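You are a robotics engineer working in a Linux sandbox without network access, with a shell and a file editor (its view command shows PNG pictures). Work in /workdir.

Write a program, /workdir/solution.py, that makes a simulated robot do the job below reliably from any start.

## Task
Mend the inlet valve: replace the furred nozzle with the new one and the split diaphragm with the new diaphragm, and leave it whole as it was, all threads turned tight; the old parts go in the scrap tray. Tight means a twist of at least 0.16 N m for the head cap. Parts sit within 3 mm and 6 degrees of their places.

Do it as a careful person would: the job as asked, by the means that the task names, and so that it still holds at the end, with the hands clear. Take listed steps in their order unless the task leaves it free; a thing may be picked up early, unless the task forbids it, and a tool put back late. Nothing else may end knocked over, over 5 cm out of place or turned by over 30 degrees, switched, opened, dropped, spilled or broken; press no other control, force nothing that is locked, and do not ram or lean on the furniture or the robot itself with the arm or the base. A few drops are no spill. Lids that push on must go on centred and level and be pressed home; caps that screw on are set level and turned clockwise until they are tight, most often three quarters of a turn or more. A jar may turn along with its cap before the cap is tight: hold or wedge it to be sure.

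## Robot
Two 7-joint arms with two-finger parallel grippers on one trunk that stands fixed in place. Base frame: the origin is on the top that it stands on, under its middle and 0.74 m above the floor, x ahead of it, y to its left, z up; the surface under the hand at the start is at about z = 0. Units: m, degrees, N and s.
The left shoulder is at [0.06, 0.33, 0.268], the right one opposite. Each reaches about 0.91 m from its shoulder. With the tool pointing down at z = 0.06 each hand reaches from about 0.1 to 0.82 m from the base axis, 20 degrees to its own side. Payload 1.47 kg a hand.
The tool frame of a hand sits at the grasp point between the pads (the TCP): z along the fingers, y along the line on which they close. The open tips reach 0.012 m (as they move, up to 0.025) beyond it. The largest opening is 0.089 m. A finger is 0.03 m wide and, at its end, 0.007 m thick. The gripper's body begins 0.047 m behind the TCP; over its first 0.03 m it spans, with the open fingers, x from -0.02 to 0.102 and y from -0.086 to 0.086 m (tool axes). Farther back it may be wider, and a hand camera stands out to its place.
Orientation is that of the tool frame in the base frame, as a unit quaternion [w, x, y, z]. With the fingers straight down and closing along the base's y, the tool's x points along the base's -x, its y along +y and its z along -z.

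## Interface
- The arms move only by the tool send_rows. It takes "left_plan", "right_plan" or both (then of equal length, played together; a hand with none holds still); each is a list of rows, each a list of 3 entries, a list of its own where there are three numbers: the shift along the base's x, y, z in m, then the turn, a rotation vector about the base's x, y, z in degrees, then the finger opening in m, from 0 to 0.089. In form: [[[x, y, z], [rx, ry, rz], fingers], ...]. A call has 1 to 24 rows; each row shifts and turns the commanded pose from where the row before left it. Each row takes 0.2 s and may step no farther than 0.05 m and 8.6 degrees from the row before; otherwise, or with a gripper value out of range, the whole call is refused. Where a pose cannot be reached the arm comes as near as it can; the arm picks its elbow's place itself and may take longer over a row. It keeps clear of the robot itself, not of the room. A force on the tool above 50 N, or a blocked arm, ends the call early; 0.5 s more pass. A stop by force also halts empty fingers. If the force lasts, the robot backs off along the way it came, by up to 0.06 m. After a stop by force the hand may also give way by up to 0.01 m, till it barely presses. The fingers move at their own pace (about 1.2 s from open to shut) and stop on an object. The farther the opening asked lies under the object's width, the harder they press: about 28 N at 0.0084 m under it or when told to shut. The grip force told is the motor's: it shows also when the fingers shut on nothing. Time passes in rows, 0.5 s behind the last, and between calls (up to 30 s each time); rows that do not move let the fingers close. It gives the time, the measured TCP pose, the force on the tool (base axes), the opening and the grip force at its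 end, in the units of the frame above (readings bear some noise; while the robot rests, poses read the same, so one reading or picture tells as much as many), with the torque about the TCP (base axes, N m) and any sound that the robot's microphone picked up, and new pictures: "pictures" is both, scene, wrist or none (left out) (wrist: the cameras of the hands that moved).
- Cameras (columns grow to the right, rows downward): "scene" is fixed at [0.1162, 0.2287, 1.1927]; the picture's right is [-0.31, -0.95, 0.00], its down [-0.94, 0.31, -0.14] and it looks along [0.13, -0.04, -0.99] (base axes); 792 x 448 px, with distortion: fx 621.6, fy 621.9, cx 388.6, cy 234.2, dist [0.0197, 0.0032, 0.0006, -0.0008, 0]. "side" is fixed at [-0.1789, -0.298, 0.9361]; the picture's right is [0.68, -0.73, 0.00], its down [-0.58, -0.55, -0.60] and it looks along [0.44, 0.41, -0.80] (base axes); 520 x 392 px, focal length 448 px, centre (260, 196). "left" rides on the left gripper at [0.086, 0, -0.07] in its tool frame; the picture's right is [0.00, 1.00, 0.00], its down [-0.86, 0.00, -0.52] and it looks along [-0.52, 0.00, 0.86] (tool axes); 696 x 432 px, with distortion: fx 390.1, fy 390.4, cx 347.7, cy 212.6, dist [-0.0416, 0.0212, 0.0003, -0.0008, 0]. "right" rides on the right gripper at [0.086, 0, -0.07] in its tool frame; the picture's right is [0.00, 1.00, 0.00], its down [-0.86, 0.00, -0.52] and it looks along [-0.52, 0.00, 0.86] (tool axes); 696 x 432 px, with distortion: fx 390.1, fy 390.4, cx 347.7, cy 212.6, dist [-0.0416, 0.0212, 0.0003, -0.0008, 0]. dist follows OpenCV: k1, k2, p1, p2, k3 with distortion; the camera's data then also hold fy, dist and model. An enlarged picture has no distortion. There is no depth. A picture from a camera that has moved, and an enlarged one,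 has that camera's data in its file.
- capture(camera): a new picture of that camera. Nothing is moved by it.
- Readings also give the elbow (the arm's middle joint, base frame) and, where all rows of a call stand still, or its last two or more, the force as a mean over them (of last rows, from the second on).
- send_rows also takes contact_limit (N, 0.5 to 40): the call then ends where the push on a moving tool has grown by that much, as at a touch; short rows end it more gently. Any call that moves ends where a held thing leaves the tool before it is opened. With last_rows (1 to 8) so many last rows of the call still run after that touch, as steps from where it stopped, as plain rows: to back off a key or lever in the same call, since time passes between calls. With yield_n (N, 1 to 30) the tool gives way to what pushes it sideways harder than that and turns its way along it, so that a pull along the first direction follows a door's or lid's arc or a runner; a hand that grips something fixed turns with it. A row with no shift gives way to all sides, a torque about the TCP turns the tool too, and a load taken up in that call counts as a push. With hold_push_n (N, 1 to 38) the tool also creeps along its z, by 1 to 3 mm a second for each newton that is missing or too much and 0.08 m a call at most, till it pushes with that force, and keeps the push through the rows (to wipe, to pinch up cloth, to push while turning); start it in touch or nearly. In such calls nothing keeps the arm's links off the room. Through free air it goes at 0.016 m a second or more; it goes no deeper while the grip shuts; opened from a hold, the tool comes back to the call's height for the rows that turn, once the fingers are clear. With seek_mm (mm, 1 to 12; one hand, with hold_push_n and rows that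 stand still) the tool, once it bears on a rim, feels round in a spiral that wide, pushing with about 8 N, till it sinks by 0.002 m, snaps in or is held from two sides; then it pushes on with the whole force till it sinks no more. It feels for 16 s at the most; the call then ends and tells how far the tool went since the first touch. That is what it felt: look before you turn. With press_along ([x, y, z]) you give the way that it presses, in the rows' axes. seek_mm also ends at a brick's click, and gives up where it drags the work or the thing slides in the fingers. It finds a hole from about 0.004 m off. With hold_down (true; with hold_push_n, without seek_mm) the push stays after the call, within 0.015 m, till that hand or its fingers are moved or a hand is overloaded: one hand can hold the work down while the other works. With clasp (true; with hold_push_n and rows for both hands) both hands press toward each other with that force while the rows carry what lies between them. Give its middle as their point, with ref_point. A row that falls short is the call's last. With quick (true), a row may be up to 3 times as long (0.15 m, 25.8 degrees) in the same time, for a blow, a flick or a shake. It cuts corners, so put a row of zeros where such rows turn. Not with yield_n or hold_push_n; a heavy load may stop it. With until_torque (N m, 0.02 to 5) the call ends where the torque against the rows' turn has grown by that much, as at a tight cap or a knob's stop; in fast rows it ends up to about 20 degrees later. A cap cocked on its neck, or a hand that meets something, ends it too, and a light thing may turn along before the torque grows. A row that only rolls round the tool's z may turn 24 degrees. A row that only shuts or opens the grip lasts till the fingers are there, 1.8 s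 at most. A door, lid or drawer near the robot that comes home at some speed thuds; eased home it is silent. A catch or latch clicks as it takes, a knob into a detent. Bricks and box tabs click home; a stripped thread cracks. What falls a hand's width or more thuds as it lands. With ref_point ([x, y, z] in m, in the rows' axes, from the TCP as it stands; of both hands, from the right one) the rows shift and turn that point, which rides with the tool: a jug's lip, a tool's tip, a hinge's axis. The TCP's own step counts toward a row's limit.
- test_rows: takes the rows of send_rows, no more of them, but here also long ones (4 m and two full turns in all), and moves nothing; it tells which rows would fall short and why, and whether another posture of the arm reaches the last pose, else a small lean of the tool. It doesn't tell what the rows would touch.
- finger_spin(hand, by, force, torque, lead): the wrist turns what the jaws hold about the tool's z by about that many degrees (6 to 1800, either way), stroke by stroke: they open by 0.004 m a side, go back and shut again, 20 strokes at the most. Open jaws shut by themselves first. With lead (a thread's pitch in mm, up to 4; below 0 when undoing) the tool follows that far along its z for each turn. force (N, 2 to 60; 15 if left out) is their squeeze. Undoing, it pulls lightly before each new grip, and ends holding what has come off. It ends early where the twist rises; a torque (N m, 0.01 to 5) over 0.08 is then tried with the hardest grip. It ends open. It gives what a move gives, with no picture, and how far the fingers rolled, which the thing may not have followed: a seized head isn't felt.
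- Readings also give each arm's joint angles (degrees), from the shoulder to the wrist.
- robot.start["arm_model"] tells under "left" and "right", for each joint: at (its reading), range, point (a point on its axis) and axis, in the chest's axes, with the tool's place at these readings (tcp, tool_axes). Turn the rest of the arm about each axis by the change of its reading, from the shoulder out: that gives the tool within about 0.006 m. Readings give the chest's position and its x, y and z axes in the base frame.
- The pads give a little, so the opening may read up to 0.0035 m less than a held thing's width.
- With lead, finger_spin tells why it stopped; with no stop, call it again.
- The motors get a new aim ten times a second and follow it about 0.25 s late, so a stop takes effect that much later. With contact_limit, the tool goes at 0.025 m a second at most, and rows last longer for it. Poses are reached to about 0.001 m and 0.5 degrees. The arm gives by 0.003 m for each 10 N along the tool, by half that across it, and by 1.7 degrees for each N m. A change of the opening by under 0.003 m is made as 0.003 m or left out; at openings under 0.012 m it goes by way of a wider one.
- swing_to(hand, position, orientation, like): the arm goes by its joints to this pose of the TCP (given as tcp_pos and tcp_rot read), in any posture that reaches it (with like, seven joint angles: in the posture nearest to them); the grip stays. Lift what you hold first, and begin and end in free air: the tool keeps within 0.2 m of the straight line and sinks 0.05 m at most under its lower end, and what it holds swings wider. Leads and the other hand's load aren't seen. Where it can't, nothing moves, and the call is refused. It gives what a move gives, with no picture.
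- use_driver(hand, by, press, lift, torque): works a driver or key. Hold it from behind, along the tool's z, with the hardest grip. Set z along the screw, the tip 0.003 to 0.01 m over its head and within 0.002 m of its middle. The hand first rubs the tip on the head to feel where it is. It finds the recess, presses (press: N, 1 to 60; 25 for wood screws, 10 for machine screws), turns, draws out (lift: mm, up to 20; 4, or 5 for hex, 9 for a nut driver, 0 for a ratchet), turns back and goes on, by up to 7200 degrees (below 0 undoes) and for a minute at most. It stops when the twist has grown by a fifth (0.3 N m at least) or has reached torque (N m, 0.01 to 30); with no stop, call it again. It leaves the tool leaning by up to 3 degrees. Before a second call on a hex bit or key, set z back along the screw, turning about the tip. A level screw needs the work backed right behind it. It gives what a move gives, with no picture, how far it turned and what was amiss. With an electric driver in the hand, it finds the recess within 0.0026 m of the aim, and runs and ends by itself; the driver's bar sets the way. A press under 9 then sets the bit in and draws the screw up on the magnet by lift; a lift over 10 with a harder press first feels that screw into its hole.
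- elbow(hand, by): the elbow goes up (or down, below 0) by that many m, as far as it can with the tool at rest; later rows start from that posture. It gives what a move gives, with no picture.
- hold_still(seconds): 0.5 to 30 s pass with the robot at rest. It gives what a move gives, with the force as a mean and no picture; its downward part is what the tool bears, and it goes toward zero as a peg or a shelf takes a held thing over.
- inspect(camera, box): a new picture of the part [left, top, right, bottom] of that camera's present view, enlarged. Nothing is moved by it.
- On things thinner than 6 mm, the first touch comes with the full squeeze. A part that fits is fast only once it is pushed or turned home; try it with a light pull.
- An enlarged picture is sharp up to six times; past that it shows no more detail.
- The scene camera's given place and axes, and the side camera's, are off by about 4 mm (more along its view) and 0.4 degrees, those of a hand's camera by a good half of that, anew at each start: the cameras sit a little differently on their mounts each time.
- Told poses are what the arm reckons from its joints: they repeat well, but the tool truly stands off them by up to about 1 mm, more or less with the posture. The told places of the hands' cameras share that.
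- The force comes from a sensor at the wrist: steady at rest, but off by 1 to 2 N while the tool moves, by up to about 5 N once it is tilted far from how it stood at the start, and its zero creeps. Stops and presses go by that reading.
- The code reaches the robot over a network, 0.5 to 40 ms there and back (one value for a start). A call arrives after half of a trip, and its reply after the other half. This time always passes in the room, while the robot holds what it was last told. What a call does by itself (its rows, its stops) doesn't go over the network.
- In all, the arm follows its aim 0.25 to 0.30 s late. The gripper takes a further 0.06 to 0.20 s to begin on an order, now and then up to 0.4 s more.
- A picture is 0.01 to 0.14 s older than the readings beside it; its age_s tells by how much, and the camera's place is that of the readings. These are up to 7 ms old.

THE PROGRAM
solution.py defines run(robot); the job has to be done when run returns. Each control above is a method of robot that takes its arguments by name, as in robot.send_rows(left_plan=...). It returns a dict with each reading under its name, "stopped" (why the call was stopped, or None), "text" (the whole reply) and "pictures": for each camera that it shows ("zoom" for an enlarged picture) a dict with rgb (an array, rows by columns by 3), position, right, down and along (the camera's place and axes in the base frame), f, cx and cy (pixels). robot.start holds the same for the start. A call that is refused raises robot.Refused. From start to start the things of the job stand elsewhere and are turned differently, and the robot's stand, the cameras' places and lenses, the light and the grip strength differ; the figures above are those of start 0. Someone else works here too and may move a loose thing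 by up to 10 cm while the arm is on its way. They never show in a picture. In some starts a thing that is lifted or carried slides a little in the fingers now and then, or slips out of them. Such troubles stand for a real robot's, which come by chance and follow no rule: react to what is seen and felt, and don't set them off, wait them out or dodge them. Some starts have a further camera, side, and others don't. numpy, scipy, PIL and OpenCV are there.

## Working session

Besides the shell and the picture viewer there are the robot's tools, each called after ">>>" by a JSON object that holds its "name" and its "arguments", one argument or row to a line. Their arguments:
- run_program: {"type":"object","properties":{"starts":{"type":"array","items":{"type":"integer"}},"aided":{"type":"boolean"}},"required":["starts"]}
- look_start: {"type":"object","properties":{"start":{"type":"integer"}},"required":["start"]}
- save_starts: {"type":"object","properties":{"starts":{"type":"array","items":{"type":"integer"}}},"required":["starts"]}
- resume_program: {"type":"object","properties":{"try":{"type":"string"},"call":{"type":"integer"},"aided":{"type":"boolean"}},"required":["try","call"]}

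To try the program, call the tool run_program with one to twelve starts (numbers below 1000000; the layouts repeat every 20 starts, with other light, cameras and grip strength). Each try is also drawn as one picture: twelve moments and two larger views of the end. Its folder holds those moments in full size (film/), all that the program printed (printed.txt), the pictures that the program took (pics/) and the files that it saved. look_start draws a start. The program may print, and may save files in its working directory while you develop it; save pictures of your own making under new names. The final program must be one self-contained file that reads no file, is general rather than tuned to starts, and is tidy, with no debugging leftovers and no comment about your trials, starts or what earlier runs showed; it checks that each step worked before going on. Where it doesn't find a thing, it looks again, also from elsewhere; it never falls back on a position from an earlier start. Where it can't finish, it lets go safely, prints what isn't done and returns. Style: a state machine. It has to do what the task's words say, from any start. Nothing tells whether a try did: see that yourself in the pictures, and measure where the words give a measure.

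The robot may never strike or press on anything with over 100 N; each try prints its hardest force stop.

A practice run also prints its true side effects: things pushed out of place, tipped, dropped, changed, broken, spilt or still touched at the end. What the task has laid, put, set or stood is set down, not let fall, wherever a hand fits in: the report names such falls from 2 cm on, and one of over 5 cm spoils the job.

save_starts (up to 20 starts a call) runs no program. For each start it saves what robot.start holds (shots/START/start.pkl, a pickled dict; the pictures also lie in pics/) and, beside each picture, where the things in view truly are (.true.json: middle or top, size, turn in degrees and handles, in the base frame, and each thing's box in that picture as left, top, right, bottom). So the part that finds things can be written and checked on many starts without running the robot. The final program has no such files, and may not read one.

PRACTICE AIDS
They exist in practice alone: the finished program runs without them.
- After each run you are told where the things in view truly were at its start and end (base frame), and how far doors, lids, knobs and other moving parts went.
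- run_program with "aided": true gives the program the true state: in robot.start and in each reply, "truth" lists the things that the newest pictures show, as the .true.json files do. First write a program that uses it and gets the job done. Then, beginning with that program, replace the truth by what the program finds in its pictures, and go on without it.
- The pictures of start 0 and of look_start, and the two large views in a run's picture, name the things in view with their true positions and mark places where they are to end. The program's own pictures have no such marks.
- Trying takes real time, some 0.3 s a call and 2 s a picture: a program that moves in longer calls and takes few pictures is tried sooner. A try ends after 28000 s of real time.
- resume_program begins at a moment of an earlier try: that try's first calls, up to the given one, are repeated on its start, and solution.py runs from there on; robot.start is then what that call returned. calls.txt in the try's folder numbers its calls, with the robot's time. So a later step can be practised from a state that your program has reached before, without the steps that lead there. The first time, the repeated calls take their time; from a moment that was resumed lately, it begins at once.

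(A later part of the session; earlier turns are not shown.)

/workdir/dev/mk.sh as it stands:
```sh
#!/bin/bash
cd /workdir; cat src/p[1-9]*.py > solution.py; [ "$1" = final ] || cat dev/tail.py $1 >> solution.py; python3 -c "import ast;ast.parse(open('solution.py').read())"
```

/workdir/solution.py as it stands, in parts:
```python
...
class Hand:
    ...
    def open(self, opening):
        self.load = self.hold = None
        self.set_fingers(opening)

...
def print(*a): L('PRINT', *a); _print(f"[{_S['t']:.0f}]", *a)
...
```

```bash
cd /workdir; f=runs/031_start119/log.txt; awk '/== FIT new nozzle/{exit} 1' $f | grep -v "sight_load\|examine \|locate\|calibrate" | cut -c1-7,19-200 | tail -40; echo; awk '/== FIT float/{on=1} /== FIT pivot/{on=0} on' $f | grep -v "choose\|place \|closed\|sight_load\|sight_loose\|examine \|locate\|calibrate" | sed 's/right p=.*//; s/left p=.*//' | cut -c1-7,19-170 | head -50
```

```text
 963.6  examined furred nozzle True #111.. 90:0.82 90:0.82 90:0.82 90:0.82 90:0.82 90:0.82 90:0.82 99:0.35 9:0.12 170:0.10 [17 fits, best 0.83] err [1.5 1.1 0. ] tilt 90/90 yaw 166.3|-14/76
 963.6  == SCRAP furred nozzle
 963.6    choose furred nozzle right p=[363.7  39.8  29.9] az,spin,lean=[ 51. 116. -14.  -7.] hold [ 6.9  0.  20.9] pitch 105 w16 cost 1.7
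 971.5    sight_loose furred nozzle #128 sup 0.78 share 1.00 merit 0.78 moved [ 1.8 -0.2  0.   0.   0.  -0.9] err [3.3 0.9 0. ] tilt 90/90 yaw 165.4|-15/76.0
 976.7    closed furred nozzle w=15.5 F=[-0.4 -0.7 -0.1]
 977.8  place right p=[ 208.2 -438.5   33.9] az,spin,lean=[-36.   6.  -2.  15.] tilt 90
 977.8    SHORT right hand would fall short row 21 (row 21: the arm would meet the robot's body; short by 0.018 m and 0.0 degrees; another posture of the arm reaches the last pose) {}
 977.8  cannot right p=[ 208.2 -438.5   68.9] az,spin,lean=[-36.   6.  -2.  15.]
 977.8  last fit #128 sup 0.78 share 1.00 merit 0.78 moved [ 1.8 -0.2  0.   0.   0.  -0.9]
 977.8  PRINT Could not put the furred nozzle in the scrap tray: the right hand cannot reach its goal.
 977.8  == SCRAP furred nozzle
 977.8  place right p=[ 208.6 -438.1   33.9] az,spin,lean=[-36. -24.   6.  14.] tilt 90
 977.8    SHORT right hand would fall short row 21 (row 21: the arm would meet the robot's body; short by 0.012 m and 0.0 degrees; another posture of the arm reaches the last pose) {}
 977.8  cannot right p=[ 208.6 -438.1   68.9] az,spin,lean=[-36. -24.   6.  14.]
 977.8  last fit #128 sup 0.78 share 1.00 merit 0.78 moved [ 1.8 -0.2  0.   0.   0.  -0.9]
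 977.8  PRINT Could not put the furred nozzle in the scrap tray: the right hand cannot reach its goal.
 977.8  == PUT_ASIDE furred nozzle
 977.8    stage furred nozzle right p=[350.2  35.   27.5] az,spin,lean=[ 52. -52. -47. -37.] hold [-7.   0.  26.9] pitch 30 w16 cost 6.6
 977.8    stage furred nozzle right p=[ 377.  -504.    27.5] az,spin,lean=[-29.  74.  58. -17.] hold [-7.   0.  26.9] pitch 30 w16 cost 6.6
 977.8  place right p=[ 390.1 -490.9   29.9] az,spin,lean=[-26.  71. -14.   5.] tilt 90
1001.6  feel True left [0.1 0.3 5.1] F [-0.2 -0.3  1.6] right p=[ 390.2 -490.6   29. ] az,spin,lean=[-26.  71. -14.   5.]
1005.4  sight_loose furred nozzle #130 sup 0.83 share 1.00 merit 0.83 moved [0.6 0.4 0.  0.  0.  0.8] err [ 0.6 -1.6  0. ] tilt 90/90 yaw -134.2|-134/-45.0
1005.4  == SCRAP furred nozzle
1005.4    choose furred nozzle right p=[ 386.9 -494.4   29.9] az,spin,lean=[ -27. -107.   14.   -5.] hold [-0.9  0.  22.9] pitch 75 w16 cost 3.7
1012.9    sight_loose furred nozzle #131 sup 0.81 share 1.00 merit 0.81 moved [ 1.   1.   0.   0.   0.  -1.1] err [ 1.6 -0.5  0. ] tilt 90/90 yaw -18.8|-135/-45.0
1017.5    closed furred nozzle w=15.5 F=[ 0.2 -1.3 -0.2]
1018.7  place right p=[ 232.  -402.6   33.9] az,spin,lean=[-23.  -7.   2.  15.] tilt 90
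1020.3  STOP stopped in row 6 (right hand): the held thing left the tool; the commanded pose is now the measured one
1020.3  last fit #131 sup 0.81 share 1.00 merit 0.81 moved [ 1.   1.   0.   0.   0.  -1.1]
1020.3  PRINT Could not put the furred nozzle in the scrap tray: the furred nozzle slipped out of the fingers.
1020.3  == FIND furred nozzle
1033.7  examined furred nozzle True #132.. 64:0.31 90:0.86 114:0.10 107:0.37 90:0.87 90:0.86 90:0.86 98:0.35 98:0.34 172:0.40 12:0.07 [15 fits, best 0.87] err [ 0.8 -0.5  0. ] tilt 90/90 ya
1033.7  == SCRAP furred nozzle
1033.7    choose furred nozzle right p=[ 247.3 -592.6   29.9] az,spin,lean=[-55.  90. -15.   0.] hold [-0.9 -0.  22.9] pitch 75 w16 cost 3.7
1040.0    sight_loose furred nozzle #147 sup 0.91 share 1.00 merit 0.91 moved [-0.9 -0.3  0.   0.   0.  -0.2] err [-0.1 -0.9  0. ] tilt 90/90 yaw -148.8|35/-54.0
1045.2    closed furred nozzle w=15.5 F=[-0.1 -0.5  1.6]
1046.4  place right p=[ 231.9 -402.7   33.9] az,spin,lean=[-23.  -7.   2.  15.] tilt 90
1050.4  sight_loose scrap tray #148 sup 0.71 share 0.58 merit 0.71 moved [ 0.2 -0.1  0.   0.   0.   0.9] err [ 0.2 -0.   0. ] tilt 0/0 yaw 101.6|0/-79.0
1055.2  feel True left [0.1 0.1 6.4] F [ 0.4 -1.3  1.7] right p=[ 231.7 -402.6   34.3] az,spin,lean=[-23.  -7.   2.  15.]
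1059.0  sight_loose furred nozzle #150 sup 0.87 share 1.00 merit 0.87 moved [-0.2 -0.1  0.   0.   0.   0.1] err [ 0.6 -0.4  0. ] tilt 90/90 yaw 150.9|-29/-120.0

1368.2  == FIT float arm
1379.8  INJECT 1.2
1385.3  sight_seat float arm #176 sup 0.89 share 0.25 merit -1.00 moved [ 1.1 -0.2  0.   0.   0.   0. ] valve err [1.7 0.1] yaw -0.00
1390.9  feel True left [ 0.3  0.2 17.8] F [ 0.1 -0.6  1.5] 
1395.2  feel True left [-0.1 -0.1 18.3] F [-0.3 -0.8  1.9] 
1399.7  feel True left [-0.4  0.4 18.3] F [ 0.  -0.5  0.5] 
1404.3  feel True left [ 0.6 -0.3 17.4] F [ 0.1 -0.3  0.5] 
1408.8  feel True left [-0.2 -0.3 18.1] F [0.2 0.  0.8] 
1413.2  feel True left [ 0.2  0.6 17.9] F [-0.1 -0.4  0.9] 
1417.7  feel True left [-0.2 -0.  18.3] F [ 0.1 -0.2  0.2] 
1422.3  feel True left [-0.1 -0.5 17.1] F [ 0.1 -0.1  0.6] 
1427.0  feel True left [-0.6  0.3 17.1] F [-0.1 -0.2  0. ] 
1431.9  feel True left [ 0.6 -0.4 16.8] F [-0.1 -0.4  1.8] 
1439.2  feel True left [0.1 0.1 4.1] F [-0.4 -0.2  0.9] 
1443.1  seated float arm True  #188 0.4deg:0.97/0.80 0.0deg:0.94/0.84 0.0deg:0.71/-1.00 err [1.7 0.1 0.1] tilt 0/0 yaw -90.0|0/-90.0
1443.1  == PUT_ASIDE float arm
1445.9    sight_seat float arm #191 sup 0.88 share 0.56 merit -1.00 moved [-0.6  0.7  0.   0.   0.   0. ] valve err [1.1 0.8] yaw -0.00
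1461.9  feel True left [-0.1 -0.2  6. ] F [ 0.1 -0.2  1.1] 
1465.7  == FIT float arm
1468.0  last fit #194 sup 0.92 share 0.70 merit 0.27 moved [-1.  -0.1  0.   0.   0.   0.1]
1468.0  PRINT Could not fit the float arm: the float arm is not where it was.
1468.0  == FIND float arm
1478.9  examined float arm True #195.. 90:0.02 90:0.14 90:0.08 90:0.14 0:0.06 0:0.80 88:0.10 90:0.05 90:0.12 90:0.04 0:0.81 11:0.02 162:0.06 155:0.01 133:0.00 
1478.9  == FIT float arm
1497.1  INJECT ear
1503.0  sight_seat float arm #227 sup 0.80 share 0.53 merit -1.00 moved [-0.4 -0.1  0.   0.   0.   0. ] valve err [0.7 0.6] yaw -0.00
1508.2  feel True left [ 0.   0.9 19.9] F [-0.3 -0.4  1.8] 
1518.2  seated float arm False  #229 0.7deg:0.79/0.07 0.0deg:0.66/0.31 0.0deg:0.60/-1.00 err [ 0.2  0.5 -5.4] tilt 0/7 yaw -89.7|-80/-90.0
1518.2  == FIND float arm
1526.8  seated float arm True SUSPECT #232 6.8deg:0.89/0.71 err [0.2 0.6 1.3] tilt 7/7 yaw -89.5|-92/-90.0
1526.8  == PUT_ASIDE float arm
1533.8    sight_seat float arm #233 sup 0.95 share 0.64 merit -1.00 moved [-0.  -0.3  0.   0.   0.   0. ] valve err [0.7 0.3] yaw -0.00
1548.5  feel True left [-0.3 -0.5 10. ] F [-0.3 -0.7  1.3] 
1552.8  == FIT float arm
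1561.2  INJECT -1.3
1567.1  sight_seat float arm #237 sup 0.90 share 0.69 merit -1.00 moved [-0.3  0.4  0.   0.   0.   0. ] valve err [0.4 0.7] yaw -0.00
1575.8  feel True left [ 0.4  0.1 18.8] F [-0.7 -0.7  2.2] 
1580.3  feel True left [ 0.3 -0.4 18.7] F [-0.8  0.4  0.2] 
1584.6  feel True left [-0.1  0.1 18.5] F [-0.6  0.3  0.7] 
1591.8  feel True left [-0.1 -0.6  5.1] F [-0.8  0.3  0.2] 
1595.7  seated float arm True  #242 0.1deg:0.98/0.76 0.0deg:0.97/0.80 0.0deg:0.94/-1.00 err [ 0.4 -0.3 -0.9] tilt 0/1 yaw -90.0|0/-90.0
1595.7  == PUT_ASIDE float arm
1598.9    sight_seat float arm #245 sup 0.93 share 0.60 merit -1.00 moved [-0.2  0.   0.   0.   0.   0. ] valve err [0.2 0.7] yaw -0.00
1614.2  feel True left [-0.   0.6  7. ] F [ 0.  -0.5  0.9] 
1618.0  == FIT float arm
1626.3  INJECT ear
1637.4  feel True left [ 0.1  0.4 18.5] F [-0.2 -0.9  1.8] 
1647.2  seated float arm False  #251 6.1deg:0.96/0.30 0.0deg:0.61/0.19 0.0deg:0.60/-1.00 err [ 0.6  1.4 -5.2] tilt 1/7 yaw -90.2|-92/-90.0
1647.2  == FIND float arm
1655.8  seated float arm True SUSPECT #254 7.1deg:0.89/0.67 err [0.3 0.7 1.3] tilt 7/7 yaw -89.9|-90/-90.0
```

```bash
cd /workdir; f=runs/031_start119/log.txt; awk '/== FIT new nozzle/{exit} 1' $f | grep -v "sight_load\|examine \|locate\|calibrate" | cut -c1-7,19-200 | head -24; python3 -c "
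import cv2
im=cv2.imread('runs/031_start119/film.png'); cv2.imwrite('/tmp/a.png',im[600:])"
```

```text
 786.4  == FIND furred nozzle
 800.1  examined furred nozzle True #0.. 180:0.83 180:0.83 15:0.37 15:0.37 180:0.81 180:0.83 13:0.32 90:0.25 98:0.26 100:0.29 95:0.28 [15 fits, best 0.86] err [ 1.4 -0.7 -0.5] tilt 180/180 
 800.1  == FIND seat ring
 821.9  examined seat ring True #15.. 0:0.92 0:0.92 0:0.92 0:0.92 0:0.92 0:0.92 0:0.92 86:0.09 97:0.10 89:0.10 94:0.10 [32 fits, best 0.92] err [ 1.  -0.3  0. ] tilt 0/0 yaw -0.0|-109/-150.
 821.9  == FIND head cap
 848.8  examined head cap True #47.. 0:0.81 0:0.82 0:0.82 0:0.81 0:0.81 90:0.38 90:0.35 90:0.41 94:0.07 [17 fits, best 0.82] err [1.5 0.  0.6] tilt 0/0 yaw 0.0|-81/-117.0
 848.8  == FIND float arm
 865.6  examined float arm True #64.. 0:0.02 0:0.83 90:0.03 100:0.14 101:0.01 90:0.03 9:0.00 0:0.44 90:0.02 90:0.14 92:0.01 90:0.05 151:0.01 144:0.01 129:0.01 139:0.07 119:0.04 133:0.00 145
 865.6  == FIND pivot pin
 886.6  examined pivot pin True #92.. 90:0.92 90:0.91 90:0.91 90:0.91 90:0.91 90:0.92 90:0.92 90:0.13 14:0.03 [17 fits, best 0.93] err [ 0.6  1.7 -0.6] tilt 90/90 yaw 74.6|75/-15.0
 886.6  == SCRAP furred nozzle
 886.6  INJECT topple
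 886.6    choose furred nozzle None
 886.6    choose furred nozzle right p=[ 526.4 -536.7   28.4] az,spin,lean=[-24.  -6.   0.   0.] hold [-0.  -0.  14.9] pitch 180 w16 cost 0.7
 886.6    stage furred nozzle right p=[ 378.6 -502.4   26.8] az,spin,lean=[-28.  73.  61. -18.] hold [-9.2  0.  24. ] pitch 26 w16 cost 6.0
 886.6    choose furred nozzle None
 886.6    stage furred nozzle right p=[352.5  35.   28.5] az,spin,lean=[ 51. -51. -47. -38.] hold [-9.   0.  25.4] pitch 30 w16 cost 6.0
 886.6    choose furred nozzle None
 886.6    stage furred nozzle right p=[ 361.4 -561.6   26.8] az,spin,lean=[-38. -97. -63.   8.] hold [-9.2  0.  24. ] pitch 26 w16 cost 6.2
 886.6    choose furred nozzle None
 886.6    stage furred nozzle right p=[ 391.  -507.5   28.5] az,spin,lean=[-28. 118.  53.  28.] hold [-9.   0.  25.4] pitch 30 w16 cost 6.2
 886.6    choose furred nozzle None
 886.6    choose furred nozzle right p=[ 520.8 -535.2   31.5] az,spin,lean=[-24.   9.   5. -30.] hold [-4.   0.  18.5] pitch 150 w16 cost 2.3
 921.9    sight_loose furred nozzle #109 sup 0.94 share 1.00 merit 0.94 moved [-0.5  0.1  0.   0.   0.  -0. ] err [ 0.9 -0.6 -0.5] tilt 180/180 yaw -15.0|152/-113.0
```

View /tmp/a.png

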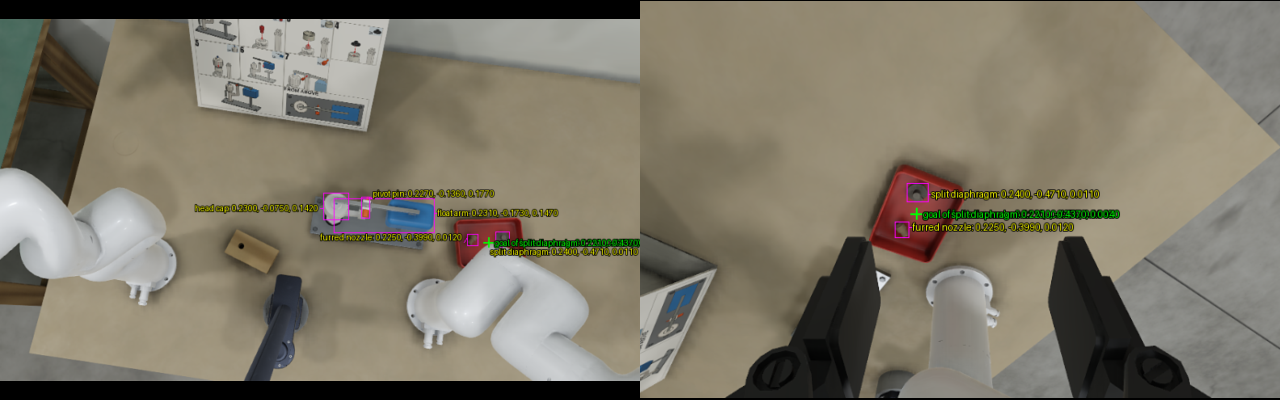

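```bash
cd /workdir; dev/mk.sh final; wc solution.py; awk 'length>120' solution.py | wc -l; diff /tmp/final_029.py solution.py; cp solution.py /tmp/final_032.py
```

```text
  2222  13391 111180 solution.py
0
404c404
< FLOAT_SEAT = Seat(FLOAT_POSE, 14 * MM, 3 * MM, FORK, (0, -0.06, 0.18), sight=(0.06, 0.03))
---
> FLOAT_SEAT = Seat(FLOAT_POSE, 14 * MM, 3 * MM, FORK, (0, -0.06, 0.18), sight=(0.06, 0.03), askew=4.0)
467c467
<                     by_the_ends(NOZZLE)), (0, 90)),
---
>                     by_the_ends(NOZZLE)), (0, 90, 180)),
1555,1556c1555,1557
<         floors = [self.valve, self.block, self.tray, *(other for other in self.parts if other.fitted)]
<         masked = (view.silhouette(self.scene(part, *(floor for floor in floors if floor.colour != part.colour)), 3)
---
>         floors = [floor for floor in (self.block, self.tray, *(other for other in self.parts if other.fitted))
>                   if floor.colour != part.colour]
>         masked = (view.silhouette(self.scene(part, self.valve, *floors), 3)
1632c1633,1634
<     def askew(self, part, home, views):
---
>     def caught(self, part, home, views):
>         """The pose of a part that shows tilted on the rim of its seat, or None."""
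1634,1636c1636,1639
<             return False
<         fit = Fit(part.shape, home, views, (4, 4, 0, 8, 8, 0), self.scene(part))
<         return angle(fit.pose[:3, 2], home[:3, 2]) > part.seat.askew
---
>             return None
>         slack = (4, 4, 0, 8, 8, 0) if part.is_round else (4, 4, part.seat.depth / MM, 8, 8, 3)
>         fit = self.sighting(part, home, views, slack)
>         return fit.pose if fit.merit > 0.35 and angle(fit.pose[:3, 2], home[:3, 2]) > part.seat.askew else None
1640a1644,1646
>         if (pose := self.caught(part, home, views)) is not None:
>             part.pose, part.fitted, part.measured, part.suspect = pose, True, True, True
>             return
1645c1651
<         part.suspect = part.fitted and (error > part.seat.play or self.askew(part, home, views))
---
>         part.suspect = part.fitted and error > part.seat.play
1654c1660,1662
<         self.check_seat(part, [self.view_of(apply(home, part.shape.middle), part.radius, 0.01)])
---
>         middle = apply(home, part.shape.middle)
>         view = self.view_of(middle, part.radius, 0.01)
>         self.check_seat(part, [view, self.view_of(middle, part.radius, 0.01, [view.eye])])
1695a1704
> PECKS = np.outer(np.arange(0.4, 2.5, 0.4), (MM, -MM)).ravel()    # how far aside the float arm is tried in its fork
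1744c1753
<         that, in another rest from which it can be brought to those, and in any rest at all."""
---
>         that, in another rest from which it can be brought to those, tipped off its head, and in any rest at all."""
1759a1769,1770
>             if part.pose[2, 2] < -0.9:
>                 yield bench.spots(part, (130,), above=3 * MM)
1885c1896
<         if not self.press_home(hand, place, way):
---
>         if not (self.peck_home if part is bench.float else self.press_home)(hand, place, way):
1897,1904c1908,1916
<     def press_home(self, hand, place, way):
<         """Feels round for the seat while the held part stands short of its place. Tells whether it gets there."""
<         def short_and_wide():
<             offset = (hand.pose @ hand.hold)[:3, 3] - place[:3, 3]
<             return offset @ way, length(np.cross(offset, way))
< 
<         allowed, before = hand.load.seat.short, np.inf
<         if short_and_wide()[0] > allowed:
---
>     @staticmethod
>     def short_and_wide(hand, place, way):
>         """How far the held part stands short of its place, and how far beside it."""
>         offset = (hand.pose @ hand.hold)[:3, 3] - place[:3, 3]
>         return offset @ way, length(np.cross(offset, way))
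> 
>     def stands_short(self, hand, place, way):
>         """Whether the held part has touched before it is in its seat, after a new look at it if that seems so."""
>         if self.short_and_wide(hand, place, way)[0] > hand.load.seat.short:
1907c1919,1925
<         short, wide = short_and_wide()[0], 0.0
---
>         return self.short_and_wide(hand, place, way)[0] > hand.load.seat.short
> 
>     def press_home(self, hand, place, way):
>         """Feels round for the seat while the held part stands short of its place. Tells whether it gets there."""
>         if not self.stands_short(hand, place, way):
>             return True
>         allowed, before, short, wide = hand.load.seat.short, np.inf, self.short_and_wide(hand, place, way)[0], 0.0
1910c1928
<             before, (short, wide) = short, short_and_wide()
---
>             before, (short, wide) = short, self.short_and_wide(hand, place, way)
1911a1930,1941
> 
>     def peck_home(self, hand, place, way):
>         """Tries further and further to either side while the float arm lands on its fork, since a push would tip it
>         in the fingers. Tells whether it gets to its place."""
>         for aside in PECKS:
>             if not self.stands_short(hand, place, way):
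>                 return True
>             tool = place @ shift(y=aside) @ inverse(hand.hold)
>             hand.follow([shift(*way * 4 * MM) @ hand.aim])
>             hand.go_straight(shift(*way * (hand.load.seat.depth + 4 * MM)) @ tool, 4 * MM)
>             hand.feel(shift(*way * -3 * MM) @ tool, 4.0)
>         return not self.stands_short(hand, place, way)
```

>>> {"name": "run_program", "arguments": {
  "starts": [124,125,126,127,128,129,130,131,132,133,134,135]
}}

```text
start 124: the program ran to its end; ended at 829 s after 526 calls; force stops 0; side effects: none; picture: runs/032_start124/film.png
truly, at the start (base frame, m): new nozzle middle [0.454, -0.153, 0.014], turned -139.0 degrees; new diaphragm middle [0.386, 0.153, 0.007], turned 53.0 degrees; float arm middle [0.33, -0.173, 0.147], turned -90.0 degrees; pivot pin middle [0.327, -0.135, 0.177], turned -90.0 degrees; head cap middle [0.33, -0.075, 0.141], turned -90.0 degrees; scrap tray top [0.247, -0.447, 0.004], turned -55.0 degrees; leaflet middle [0.61, 0.153, 0.133], turned -93.0 degrees; spares block middle [0.198, -0.029, 0.009], turned -95.0 degrees
truly, at the end (base frame, m): new nozzle middle [0.33, -0.075, 0.127], turned -124.0 degrees; new diaphragm middle [0.33, -0.075, 0.148], turned 38.0 degrees; float arm middle [0.331, -0.173, 0.147], turned -90.0 degrees; pivot pin middle [0.327, -0.134, 0.177], turned -89.0 degrees; head cap middle [0.33, -0.075, 0.141], turned -89.0 degrees; furred nozzle middle [0.238, -0.454, 0.018], turned -165.0 degrees; split diaphragm middle [0.276, -0.468, 0.011], turned -165.0 degrees; scrap tray top [0.247, -0.447, 0.004], turned -55.0 degrees
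Could not fit the head cap: the head cap is not where it was.
The valve is mended.

start 125: the program ran to its end; ended at 914 s after 545 calls; force stops 0; side effects: none; picture: runs/032_start125/film.png
truly, at the start (base frame, m): new nozzle middle [0.251, 0.089, 0.014], turned 165.0 degrees; new diaphragm middle [0.416, 0.256, 0.007], turned 127.0 degrees; float arm middle [0.33, 0.077, 0.147], turned -90.0 degrees; pivot pin middle [0.327, 0.115, 0.177], turned -90.0 degrees; head cap middle [0.33, 0.175, 0.141], turned -90.0 degrees; scrap tray top [0.242, -0.195, 0.004], turned -125.0 degrees; leaflet middle [0.64, 0.431, 0.133], turned -94.0 degrees; spares block middle [0.267, 0.333, 0.009], turned -66.0 degrees; scrap tray middle [0.242, -0.195, 0.015], turned -125.0 degrees
truly, at the end (base frame, m): new nozzle middle [0.33, 0.175, 0.127], turned -75.0 degrees; new diaphragm middle [0.33, 0.174, 0.148], turned 111.0 degrees; float arm middle [0.329, 0.077, 0.147], turned -92.0 degrees; pivot pin middle [0.327, 0.115, 0.177], turned -92.0 degrees; head cap middle [0.33, 0.175, 0.142], turned 13.0 degrees; furred nozzle middle [0.233, -0.229, 0.018], turned 0.0 degrees; split diaphragm middle [0.273, -0.171, 0.011], turned -1.0 degrees; scrap tray top [0.242, -0.195, 0.004], turned -125.0 degrees
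The valve is mended.

start 126: the program ran to its end; ended at 825 s after 504 calls; force stops 0; side effects: none; picture: runs/032_start126/film.png
truly, at the start (base frame, m): new nozzle middle [0.193, 0.054, 0.014], turned 110.0 degrees; new diaphragm middle [0.267, 0.128, 0.007], turned 75.0 degrees; float arm middle [0.33, 0.077, 0.147], turned -90.0 degrees; pivot pin middle [0.327, 0.115, 0.177], turned -90.0 degrees; head cap middle [0.33, 0.175, 0.141], turned -90.0 degrees; scrap tray top [0.45, -0.175, 0.004], turned -98.0 degrees
truly, at the end (base frame, m): new nozzle middle [0.33, 0.175, 0.127], turned 140.0 degrees; new diaphragm middle [0.33, 0.174, 0.148], turned -165.0 degrees; float arm middle [0.331, 0.077, 0.147], turned -89.0 degrees; pivot pin middle [0.327, 0.115, 0.177], turned -91.0 degrees; head cap middle [0.33, 0.175, 0.142], turned -82.0 degrees; furred nozzle middle [0.433, -0.209, 0.018], turned -119.0 degrees; split diaphragm middle [0.443, -0.138, 0.011], turned -106.0 degrees; scrap tray top [0.45, -0.175, 0.004], turned -98.0 degrees; leaflet middle [0.521, 0.479, 0.133], turned -74.0 degrees
The valve is mended.

start 127: the program ran to its end; ended at 913 s after 542 calls; force stops 0; side effects: none; picture: runs/032_start127/film.png
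truly, at the start (base frame, m): new nozzle middle [0.51, 0.004, 0.014], turned 95.0 degrees; new diaphragm middle [0.212, 0.272, 0.015], turned -88.0 degrees; float arm middle [0.33, -0.023, 0.147], turned -90.0 degrees; pivot pin middle [0.327, 0.015, 0.177], turned -90.0 degrees; head cap middle [0.33, 0.075, 0.141], turned -90.0 degrees; scrap tray top [0.233, -0.29, 0.004], turned -81.0 degrees; spares block middle [0.263, 0.275, 0.009], turned -116.0 degrees; leaflet middle [0.59, 0.327, 0.133], turned -79.0 degrees
truly, at the end (base frame, m): new nozzle middle [0.331, 0.076, 0.127], turned 125.0 degrees; new diaphragm middle [0.331, 0.075, 0.148], turned -132.0 degrees; float arm middle [0.33, -0.023, 0.147], turned -91.0 degrees; pivot pin middle [0.327, 0.015, 0.177], turned -90.0 degrees; head cap middle [0.33, 0.075, 0.142], turned -50.0 degrees; furred nozzle middle [0.25, -0.324, 0.018], turned 135.0 degrees; split diaphragm middle [0.24, -0.252, 0.011], turned -30.0 degrees; scrap tray top [0.233, -0.29, 0.004], turned -81.0 degrees
Could not fit the new diaphragm: no grip suits the new diaphragm as it is.
The valve is mended.

start 128: the program ran to its end; ended at 902 s after 566 calls; force stops 0; side effects: none; picture: runs/032_start128/film.png
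truly, at the start (base frame, m): new nozzle middle [0.165, 0.222, 0.014], turned 88.0 degrees; new diaphragm middle [0.081, 0.193, 0.007], turned -164.0 degrees; float arm middle [0.18, -0.123, 0.147], turned -90.0 degrees; pivot pin middle [0.177, -0.085, 0.177], turned -90.0 degrees; head cap middle [0.18, -0.025, 0.141], turned -90.0 degrees; scrap tray top [0.201, -0.351, 0.004], turned -82.0 degrees; leaflet middle [0.422, 0.221, 0.133], turned -70.0 degrees; scrap tray middle [0.201, -0.351, 0.015], turned -82.0 degrees
truly, at the end (base frame, m): new nozzle middle [0.181, -0.025, 0.127], turned 148.0 degrees; new diaphragm middle [0.18, -0.025, 0.148], turned -149.0 degrees; float arm middle [0.18, -0.123, 0.147], turned -90.0 degrees; pivot pin middle [0.177, -0.086, 0.177], turned -91.0 degrees; head cap middle [0.18, -0.025, 0.142], turned -67.0 degrees; furred nozzle middle [0.207, -0.314, 0.018], turned -149.0 degrees; split diaphragm middle [0.216, -0.385, 0.011], turned -166.0 degrees; scrap tray top [0.201, -0.351, 0.004], turned -82.0 degrees
Could not fit the head cap: the head cap is not where it was.
The valve is mended.

start 129: the program ran to its end; ended at 811 s after 517 calls; force stops 0; side effects: none; picture: runs/032_start129/film.png
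truly, at the start (base frame, m): new nozzle middle [0.105, -0.006, 0.014], turned 78.0 degrees; new diaphragm middle [0.143, -0.162, 0.007], turned 126.0 degrees; float arm middle [0.23, -0.123, 0.147], turned -90.0 degrees; pivot pin middle [0.227, -0.085, 0.177], turned -90.0 degrees; head cap middle [0.23, -0.025, 0.141], turned -90.0 degrees; scrap tray top [0.316, -0.355, 0.004], turned -100.0 degrees; scrap tray middle [0.316, -0.355, 0.015], turned -100.0 degrees
truly, at the end (base frame, m): new nozzle middle [0.23, -0.024, 0.127], turned 78.0 degrees; new diaphragm middle [0.231, -0.025, 0.148], turned 96.0 degrees; float arm middle [0.231, -0.123, 0.147], turned -90.0 degrees; pivot pin middle [0.227, -0.085, 0.177], turned -90.0 degrees; head cap middle [0.23, -0.025, 0.142], turned -83.0 degrees; furred nozzle middle [0.322, -0.393, 0.018], turned -165.0 degrees; split diaphragm middle [0.335, -0.322, 0.011], turned -151.0 degrees; scrap tray top [0.317, -0.355, 0.004], turned -100.0 degrees
The valve is mended.

start 130: the program ran to its end; ended at 855 s after 521 calls; force stops 0; side effects: none; picture: runs/032_start130/film.png
truly, at the start (base frame, m): new nozzle middle [0.191, 0.203, 0.014], turned 0.0 degrees; new diaphragm middle [0.404, 0.104, 0.007], turned 118.0 degrees; float arm middle [0.33, 0.077, 0.147], turned -90.0 degrees; pivot pin middle [0.327, 0.115, 0.177], turned -90.0 degrees; head cap middle [0.33, 0.175, 0.141], turned -90.0 degrees; scrap tray top [0.181, -0.096, 0.004], turned -67.0 degrees; leaflet middle [0.566, 0.43, 0.133], turned -69.0 degrees; spares block middle [0.227, 0.317, 0.009], turned -79.0 degrees
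truly, at the end (base frame, m): new nozzle middle [0.33, 0.175, 0.127], turned -15.0 degrees; new diaphragm middle [0.33, 0.174, 0.148], turned 103.0 degrees; float arm middle [0.33, 0.077, 0.147], turned -91.0 degrees; pivot pin middle [0.327, 0.115, 0.177], turned -88.0 degrees; head cap middle [0.33, 0.175, 0.141], turned -84.0 degrees; furred nozzle middle [0.206, -0.124, 0.018], turned 120.0 degrees; split diaphragm middle [0.178, -0.059, 0.011], turned -135.0 degrees; scrap tray top [0.181, -0.097, 0.004], turned -67.0 degrees
The valve is mended.

start 131: the program ran to its end; ended at 878 s after 551 calls; force stops 0; side effects: none; picture: runs/032_start131/film.png
truly, at the start (base frame, m): new nozzle middle [0.346, -0.074, 0.008], turned 90.0 degrees; new diaphragm middle [0.174, -0.086, 0.007], turned 53.0 degrees; float arm middle [0.28, -0.073, 0.147], turned -90.0 degrees; pivot pin middle [0.277, -0.035, 0.177], turned -90.0 degrees; head cap middle [0.28, 0.025, 0.141], turned -90.0 degrees; scrap tray top [0.231, -0.282, 0.004], turned -89.0 degrees; leaflet middle [0.549, 0.239, 0.133], turned -89.0 degrees; spares block middle [0.294, 0.161, 0.009], turned -89.0 degrees; scrap tray middle [0.231, -0.282, 0.015], turned -89.0 degrees
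truly, at the end (base frame, m): new nozzle middle [0.28, 0.024, 0.127], turned 50.0 degrees; new diaphragm middle [0.281, 0.026, 0.148], turned 53.0 degrees; float arm middle [0.281, -0.073, 0.147], turned -90.0 degrees; pivot pin middle [0.277, -0.035, 0.177], turned -90.0 degrees; head cap middle [0.28, 0.025, 0.142], turned 8.0 degrees; furred nozzle middle [0.245, -0.318, 0.018], turned -149.0 degrees; split diaphragm middle [0.244, -0.245, 0.011], turned -136.0 degrees; scrap tray top [0.231, -0.282, 0.004], turned -89.0 degrees
Could not fit the new nozzle: no grip suits the new nozzle as it is.
Could not fit the new nozzle: no grip suits the new nozzle as it is.
The valve is mended.

start 132: the program ran to its end; ended at 1070 s after 631 calls; force stops 0; side effects: none; picture: runs/032_start132/film.png
truly, at the start (base frame, m): new nozzle middle [0.39, 0.156, 0.014], turned -56.0 degrees; new diaphragm middle [0.325, 0.262, 0.007], turned 57.0 degrees; float arm middle [0.33, -0.123, 0.147], turned -90.0 degrees; pivot pin middle [0.327, -0.085, 0.177], turned -90.0 degrees; head cap middle [0.33, -0.025, 0.141], turned -90.0 degrees; scrap tray top [0.245, -0.323, 0.004], turned -64.0 degrees; spares block middle [0.305, 0.164, 0.009], turned -81.0 degrees; leaflet middle [0.604, 0.179, 0.133], turned -74.0 degrees
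truly, at the end (base frame, m): new nozzle middle [0.33, -0.026, 0.127], turned -70.0 degrees; new diaphragm middle [0.331, -0.025, 0.148], turned 91.0 degrees; float arm middle [0.33, -0.123, 0.147], turned -91.0 degrees; pivot pin middle [0.327, -0.084, 0.177], turned -87.0 degrees; head cap middle [0.33, -0.025, 0.142], turned 33.0 degrees; furred nozzle middle [0.241, -0.285, 0.018], turned -120.0 degrees; split diaphragm middle [0.272, -0.351, 0.011], turned -135.0 degrees; scrap tray top [0.245, -0.323, 0.004], turned -64.0 degrees
The valve is mended.

start 133: the program ran to its end; ended at 942 s after 541 calls; force stops 0; side effects: none; picture: runs/032_start133/film.png
truly, at the start (base frame, m): new nozzle middle [0.17, 0.235, 0.014], turned 127.0 degrees; new diaphragm middle [0.276, 0.351, 0.007], turned -123.0 degrees; float arm middle [0.23, 0.027, 0.147], turned -90.0 degrees; pivot pin middle [0.227, 0.065, 0.177], turned -90.0 degrees; head cap middle [0.23, 0.125, 0.141], turned -90.0 degrees; scrap tray top [0.15, -0.177, 0.004], turned -98.0 degrees; leaflet middle [0.51, 0.272, 0.133], turned -104.0 degrees
truly, at the end (base frame, m): new nozzle middle [0.231, 0.125, 0.127], turned 142.0 degrees; seat ring middle [0.231, 0.125, 0.133], turned -90.0 degrees; new diaphragm middle [0.231, 0.125, 0.148], turned -168.0 degrees; float arm middle [0.23, 0.027, 0.147], turned -91.0 degrees; pivot pin middle [0.227, 0.065, 0.177], turned -88.0 degrees; head cap middle [0.23, 0.125, 0.141], turned -89.0 degrees; furred nozzle middle [0.139, -0.174, 0.018], turned -75.0 degrees; split diaphragm middle [0.168, -0.142, 0.011], turned -151.0 degrees; scrap tray top [0.15, -0.177, 0.004], turned -98.0 degrees
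The valve is mended.

start 134: the program ran to its end; ended at 880 s after 528 calls; force stops 0; side effects: none; picture: runs/032_start134/film.png
truly, at the start (base frame, m): new nozzle middle [0.253, 0.295, 0.014], turned -1.0 degrees; new diaphragm middle [0.322, 0.289, 0.007], turned -84.0 degrees; float arm middle [0.28, -0.073, 0.147], turned -90.0 degrees; pivot pin middle [0.277, -0.035, 0.177], turned -90.0 degrees; head cap middle [0.28, 0.025, 0.141], turned -90.0 degrees; scrap tray top [0.38, -0.358, 0.004], turned -113.0 degrees; leaflet middle [0.52, 0.212, 0.133], turned -92.0 degrees
truly, at the end (base frame, m): new nozzle middle [0.281, 0.025, 0.127], turned -46.0 degrees; new diaphragm middle [0.28, 0.024, 0.148], turned -129.0 degrees; float arm middle [0.281, -0.073, 0.147], turned -90.0 degrees; pivot pin middle [0.277, -0.035, 0.177], turned -91.0 degrees; head cap middle [0.28, 0.025, 0.142], turned 3.0 degrees; furred nozzle middle [0.405, -0.329, 0.018], turned -150.0 degrees; split diaphragm middle [0.379, -0.396, 0.011], turned -165.0 degrees; scrap tray top [0.38, -0.358, 0.004], turned -113.0 degrees
The valve is mended.

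start 135: the program ran to its end; ended at 874 s after 543 calls; force stops 0; side effects: none; picture: runs/032_start135/film.png
truly, at the start (base frame, m): new nozzle middle [0.379, 0.112, 0.014], turned 91.0 degrees; new diaphragm middle [0.393, 0.244, 0.007], turned -108.0 degrees; float arm middle [0.33, -0.073, 0.147], turned -90.0 degrees; pivot pin middle [0.327, -0.035, 0.177], turned -90.0 degrees; head cap middle [0.33, 0.025, 0.141], turned -90.0 degrees; scrap tray top [0.318, -0.342, 0.004], turned -77.0 degrees; leaflet middle [0.608, 0.156, 0.133], turned -74.0 degrees; spares block middle [0.189, 0.075, 0.009], turned -128.0 degrees; scrap tray middle [0.318, -0.342, 0.015], turned -77.0 degrees
truly, at the end (base frame, m): new nozzle middle [0.33, 0.025, 0.127], turned 91.0 degrees; new diaphragm middle [0.331, 0.024, 0.148], turned -155.0 degrees; float arm middle [0.33, -0.073, 0.147], turned -91.0 degrees; pivot pin middle [0.327, -0.034, 0.177], turned -92.0 degrees; head cap middle [0.33, 0.025, 0.142], turned -76.0 degrees; furred nozzle middle [0.32, -0.305, 0.018], turned -150.0 degrees; split diaphragm middle [0.336, -0.375, 0.011], turned -165.0 degrees; scrap tray top [0.318, -0.342, 0.004], turned -77.0 degrees
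Could not fit the new diaphragm: the fingers did not close on the new diaphragm.
The valve is mended.
```

```bash
cd /workdir; cmp solution.py /tmp/final_032.py && echo same; cmp solution.py runs/032_start124/solution.py && echo same2; ls runs | tail -15; ls runs/032_start124; cat dev/m2.py; grep -n -i -E "open\(|truth|imwrite|pickle|start [0-9]|debug" solution.py | head
```

```text
same
same2
030_start119
030_start60
031_start119
032_start124
032_start125
032_start126
032_start127
032_start128
032_start129
032_start130
032_start131
032_start132
032_start133
032_start134
032_start135
calls.txt
film
film.png
pics
printed.txt
solution.py
import sys, cv2, numpy as np, glob
# usage: m2.py cols scale glob1 glob2 ...
cols=int(sys.argv[1]); sc=float(sys.argv[2]); ims=[]
for g in sys.argv[3:]:
    for f in sorted(glob.glob(g)):
        im=cv2.resize(cv2.imread(f),(int(696*sc),int(432*sc)),interpolation=cv2.INTER_AREA)
        cv2.putText(im,f.replace('runs/','').replace('/pics','').replace('.png','')[-30:],(3,12),0,0.4,(0,255,255),1); ims.append(im)
while len(ims)%cols: ims.append(ims[0]*0)
cv2.imwrite('/tmp/a.png',np.vstack([np.hstack(ims[i:i+cols]) for i in range(0,len(ims),cols)]))
1015:    def open(self, opening):
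1022:            self.open(part.grip.opening)
1855:        hand.open(part.grip.opening)
1984:            hand.open(cap.grip.opening)
2004:        hand.open(cap.grip.opening)
```

View /workdir/runs/032_start132/film.png

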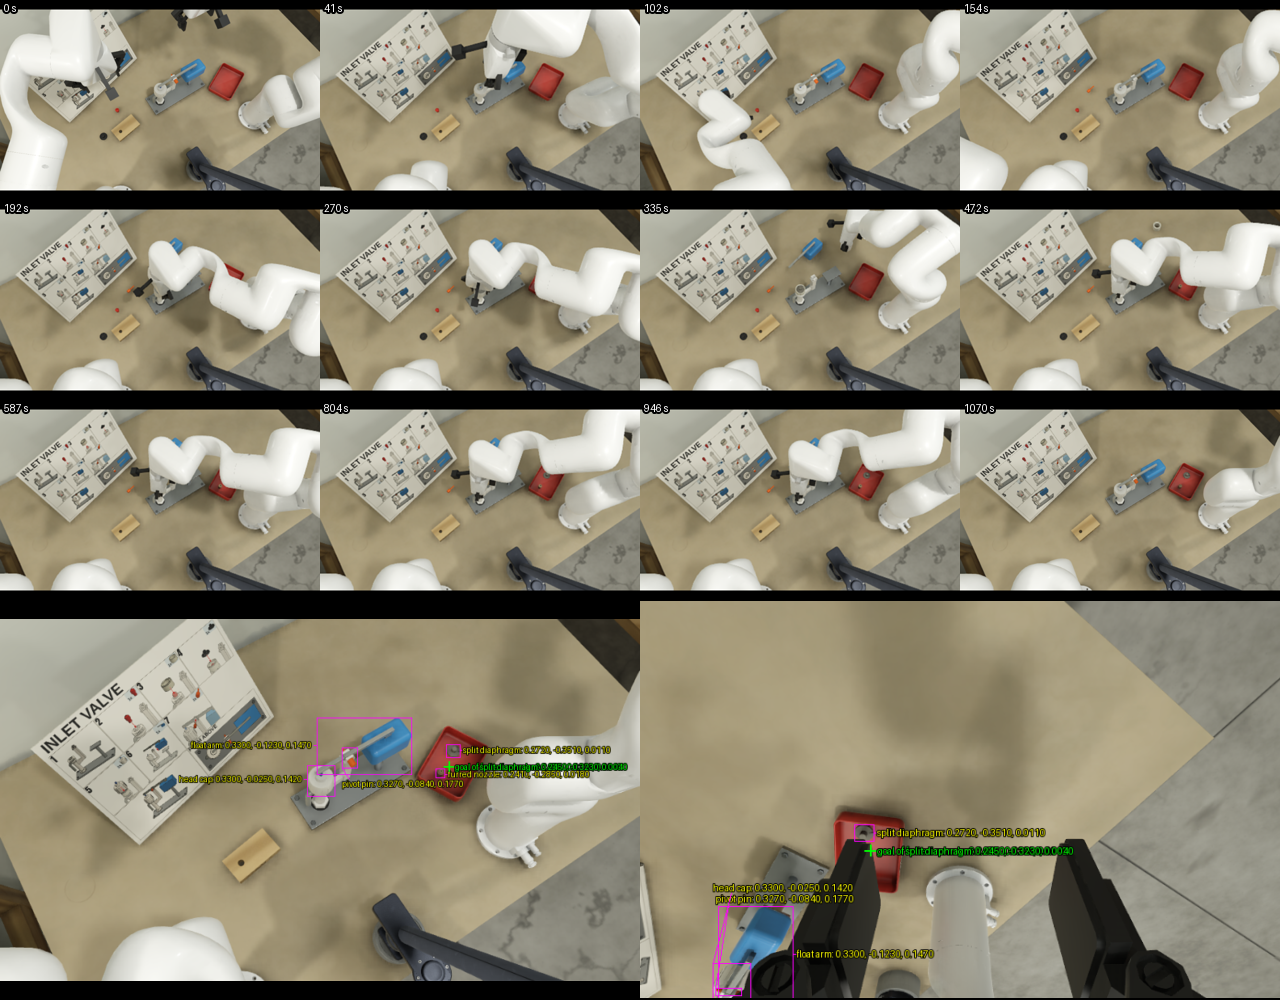

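```bash
cd /workdir; for d in runs/032_start1*; do echo "== $d"; cat $d/printed.txt | head -20; tail -1 $d/calls.txt | cut -c1-120; done; ls runs/032_start132/film
```

```text
== runs/032_start124
Could not fit the head cap: the head cap is not where it was.
The valve is mended.
526 828.7 s send_rows
== runs/032_start125
The valve is mended.
545 913.9 s send_rows
== runs/032_start126
The valve is mended.
504 825.0 s send_rows
== runs/032_start127
Could not fit the new diaphragm: no grip suits the new diaphragm as it is.
The valve is mended.
542 913.4 s send_rows
== runs/032_start128
Could not fit the head cap: the head cap is not where it was.
The valve is mended.
566 901.8 s send_rows
== runs/032_start129
The valve is mended.
517 810.6 s send_rows
== runs/032_start130
The valve is mended.
521 854.9 s send_rows
== runs/032_start131
Could not fit the new nozzle: no grip suits the new nozzle as it is.
Could not fit the new nozzle: no grip suits the new nozzle as it is.
The valve is mended.
551 878.0 s send_rows
== runs/032_start132
The valve is mended.
631 1070.1 s send_rows
== runs/032_start133
The valve is mended.
541 941.8 s send_rows
== runs/032_start134
The valve is mended.
528 879.7 s send_rows
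== runs/032_start135
Could not fit the new diaphragm: the fingers did not close on the new diaphragm.
The valve is mended.
543 873.9 s send_rows
00_0s.png
01_41s.png
02_102s.png
03_154s.png
04_192s.png
05_270s.png
06_335s.png
07_472s.png
08_587s.png
09_804s.png
10_946s.png
11_1070s.png
```

```bash
cd /workdir; python3 dev/m2.py 3 0.8 'runs/032_start1*/film/11_*.png'; python3 -c "import ast;ast.parse(open('solution.py').read());print('ok')"
```

```text
ok
```

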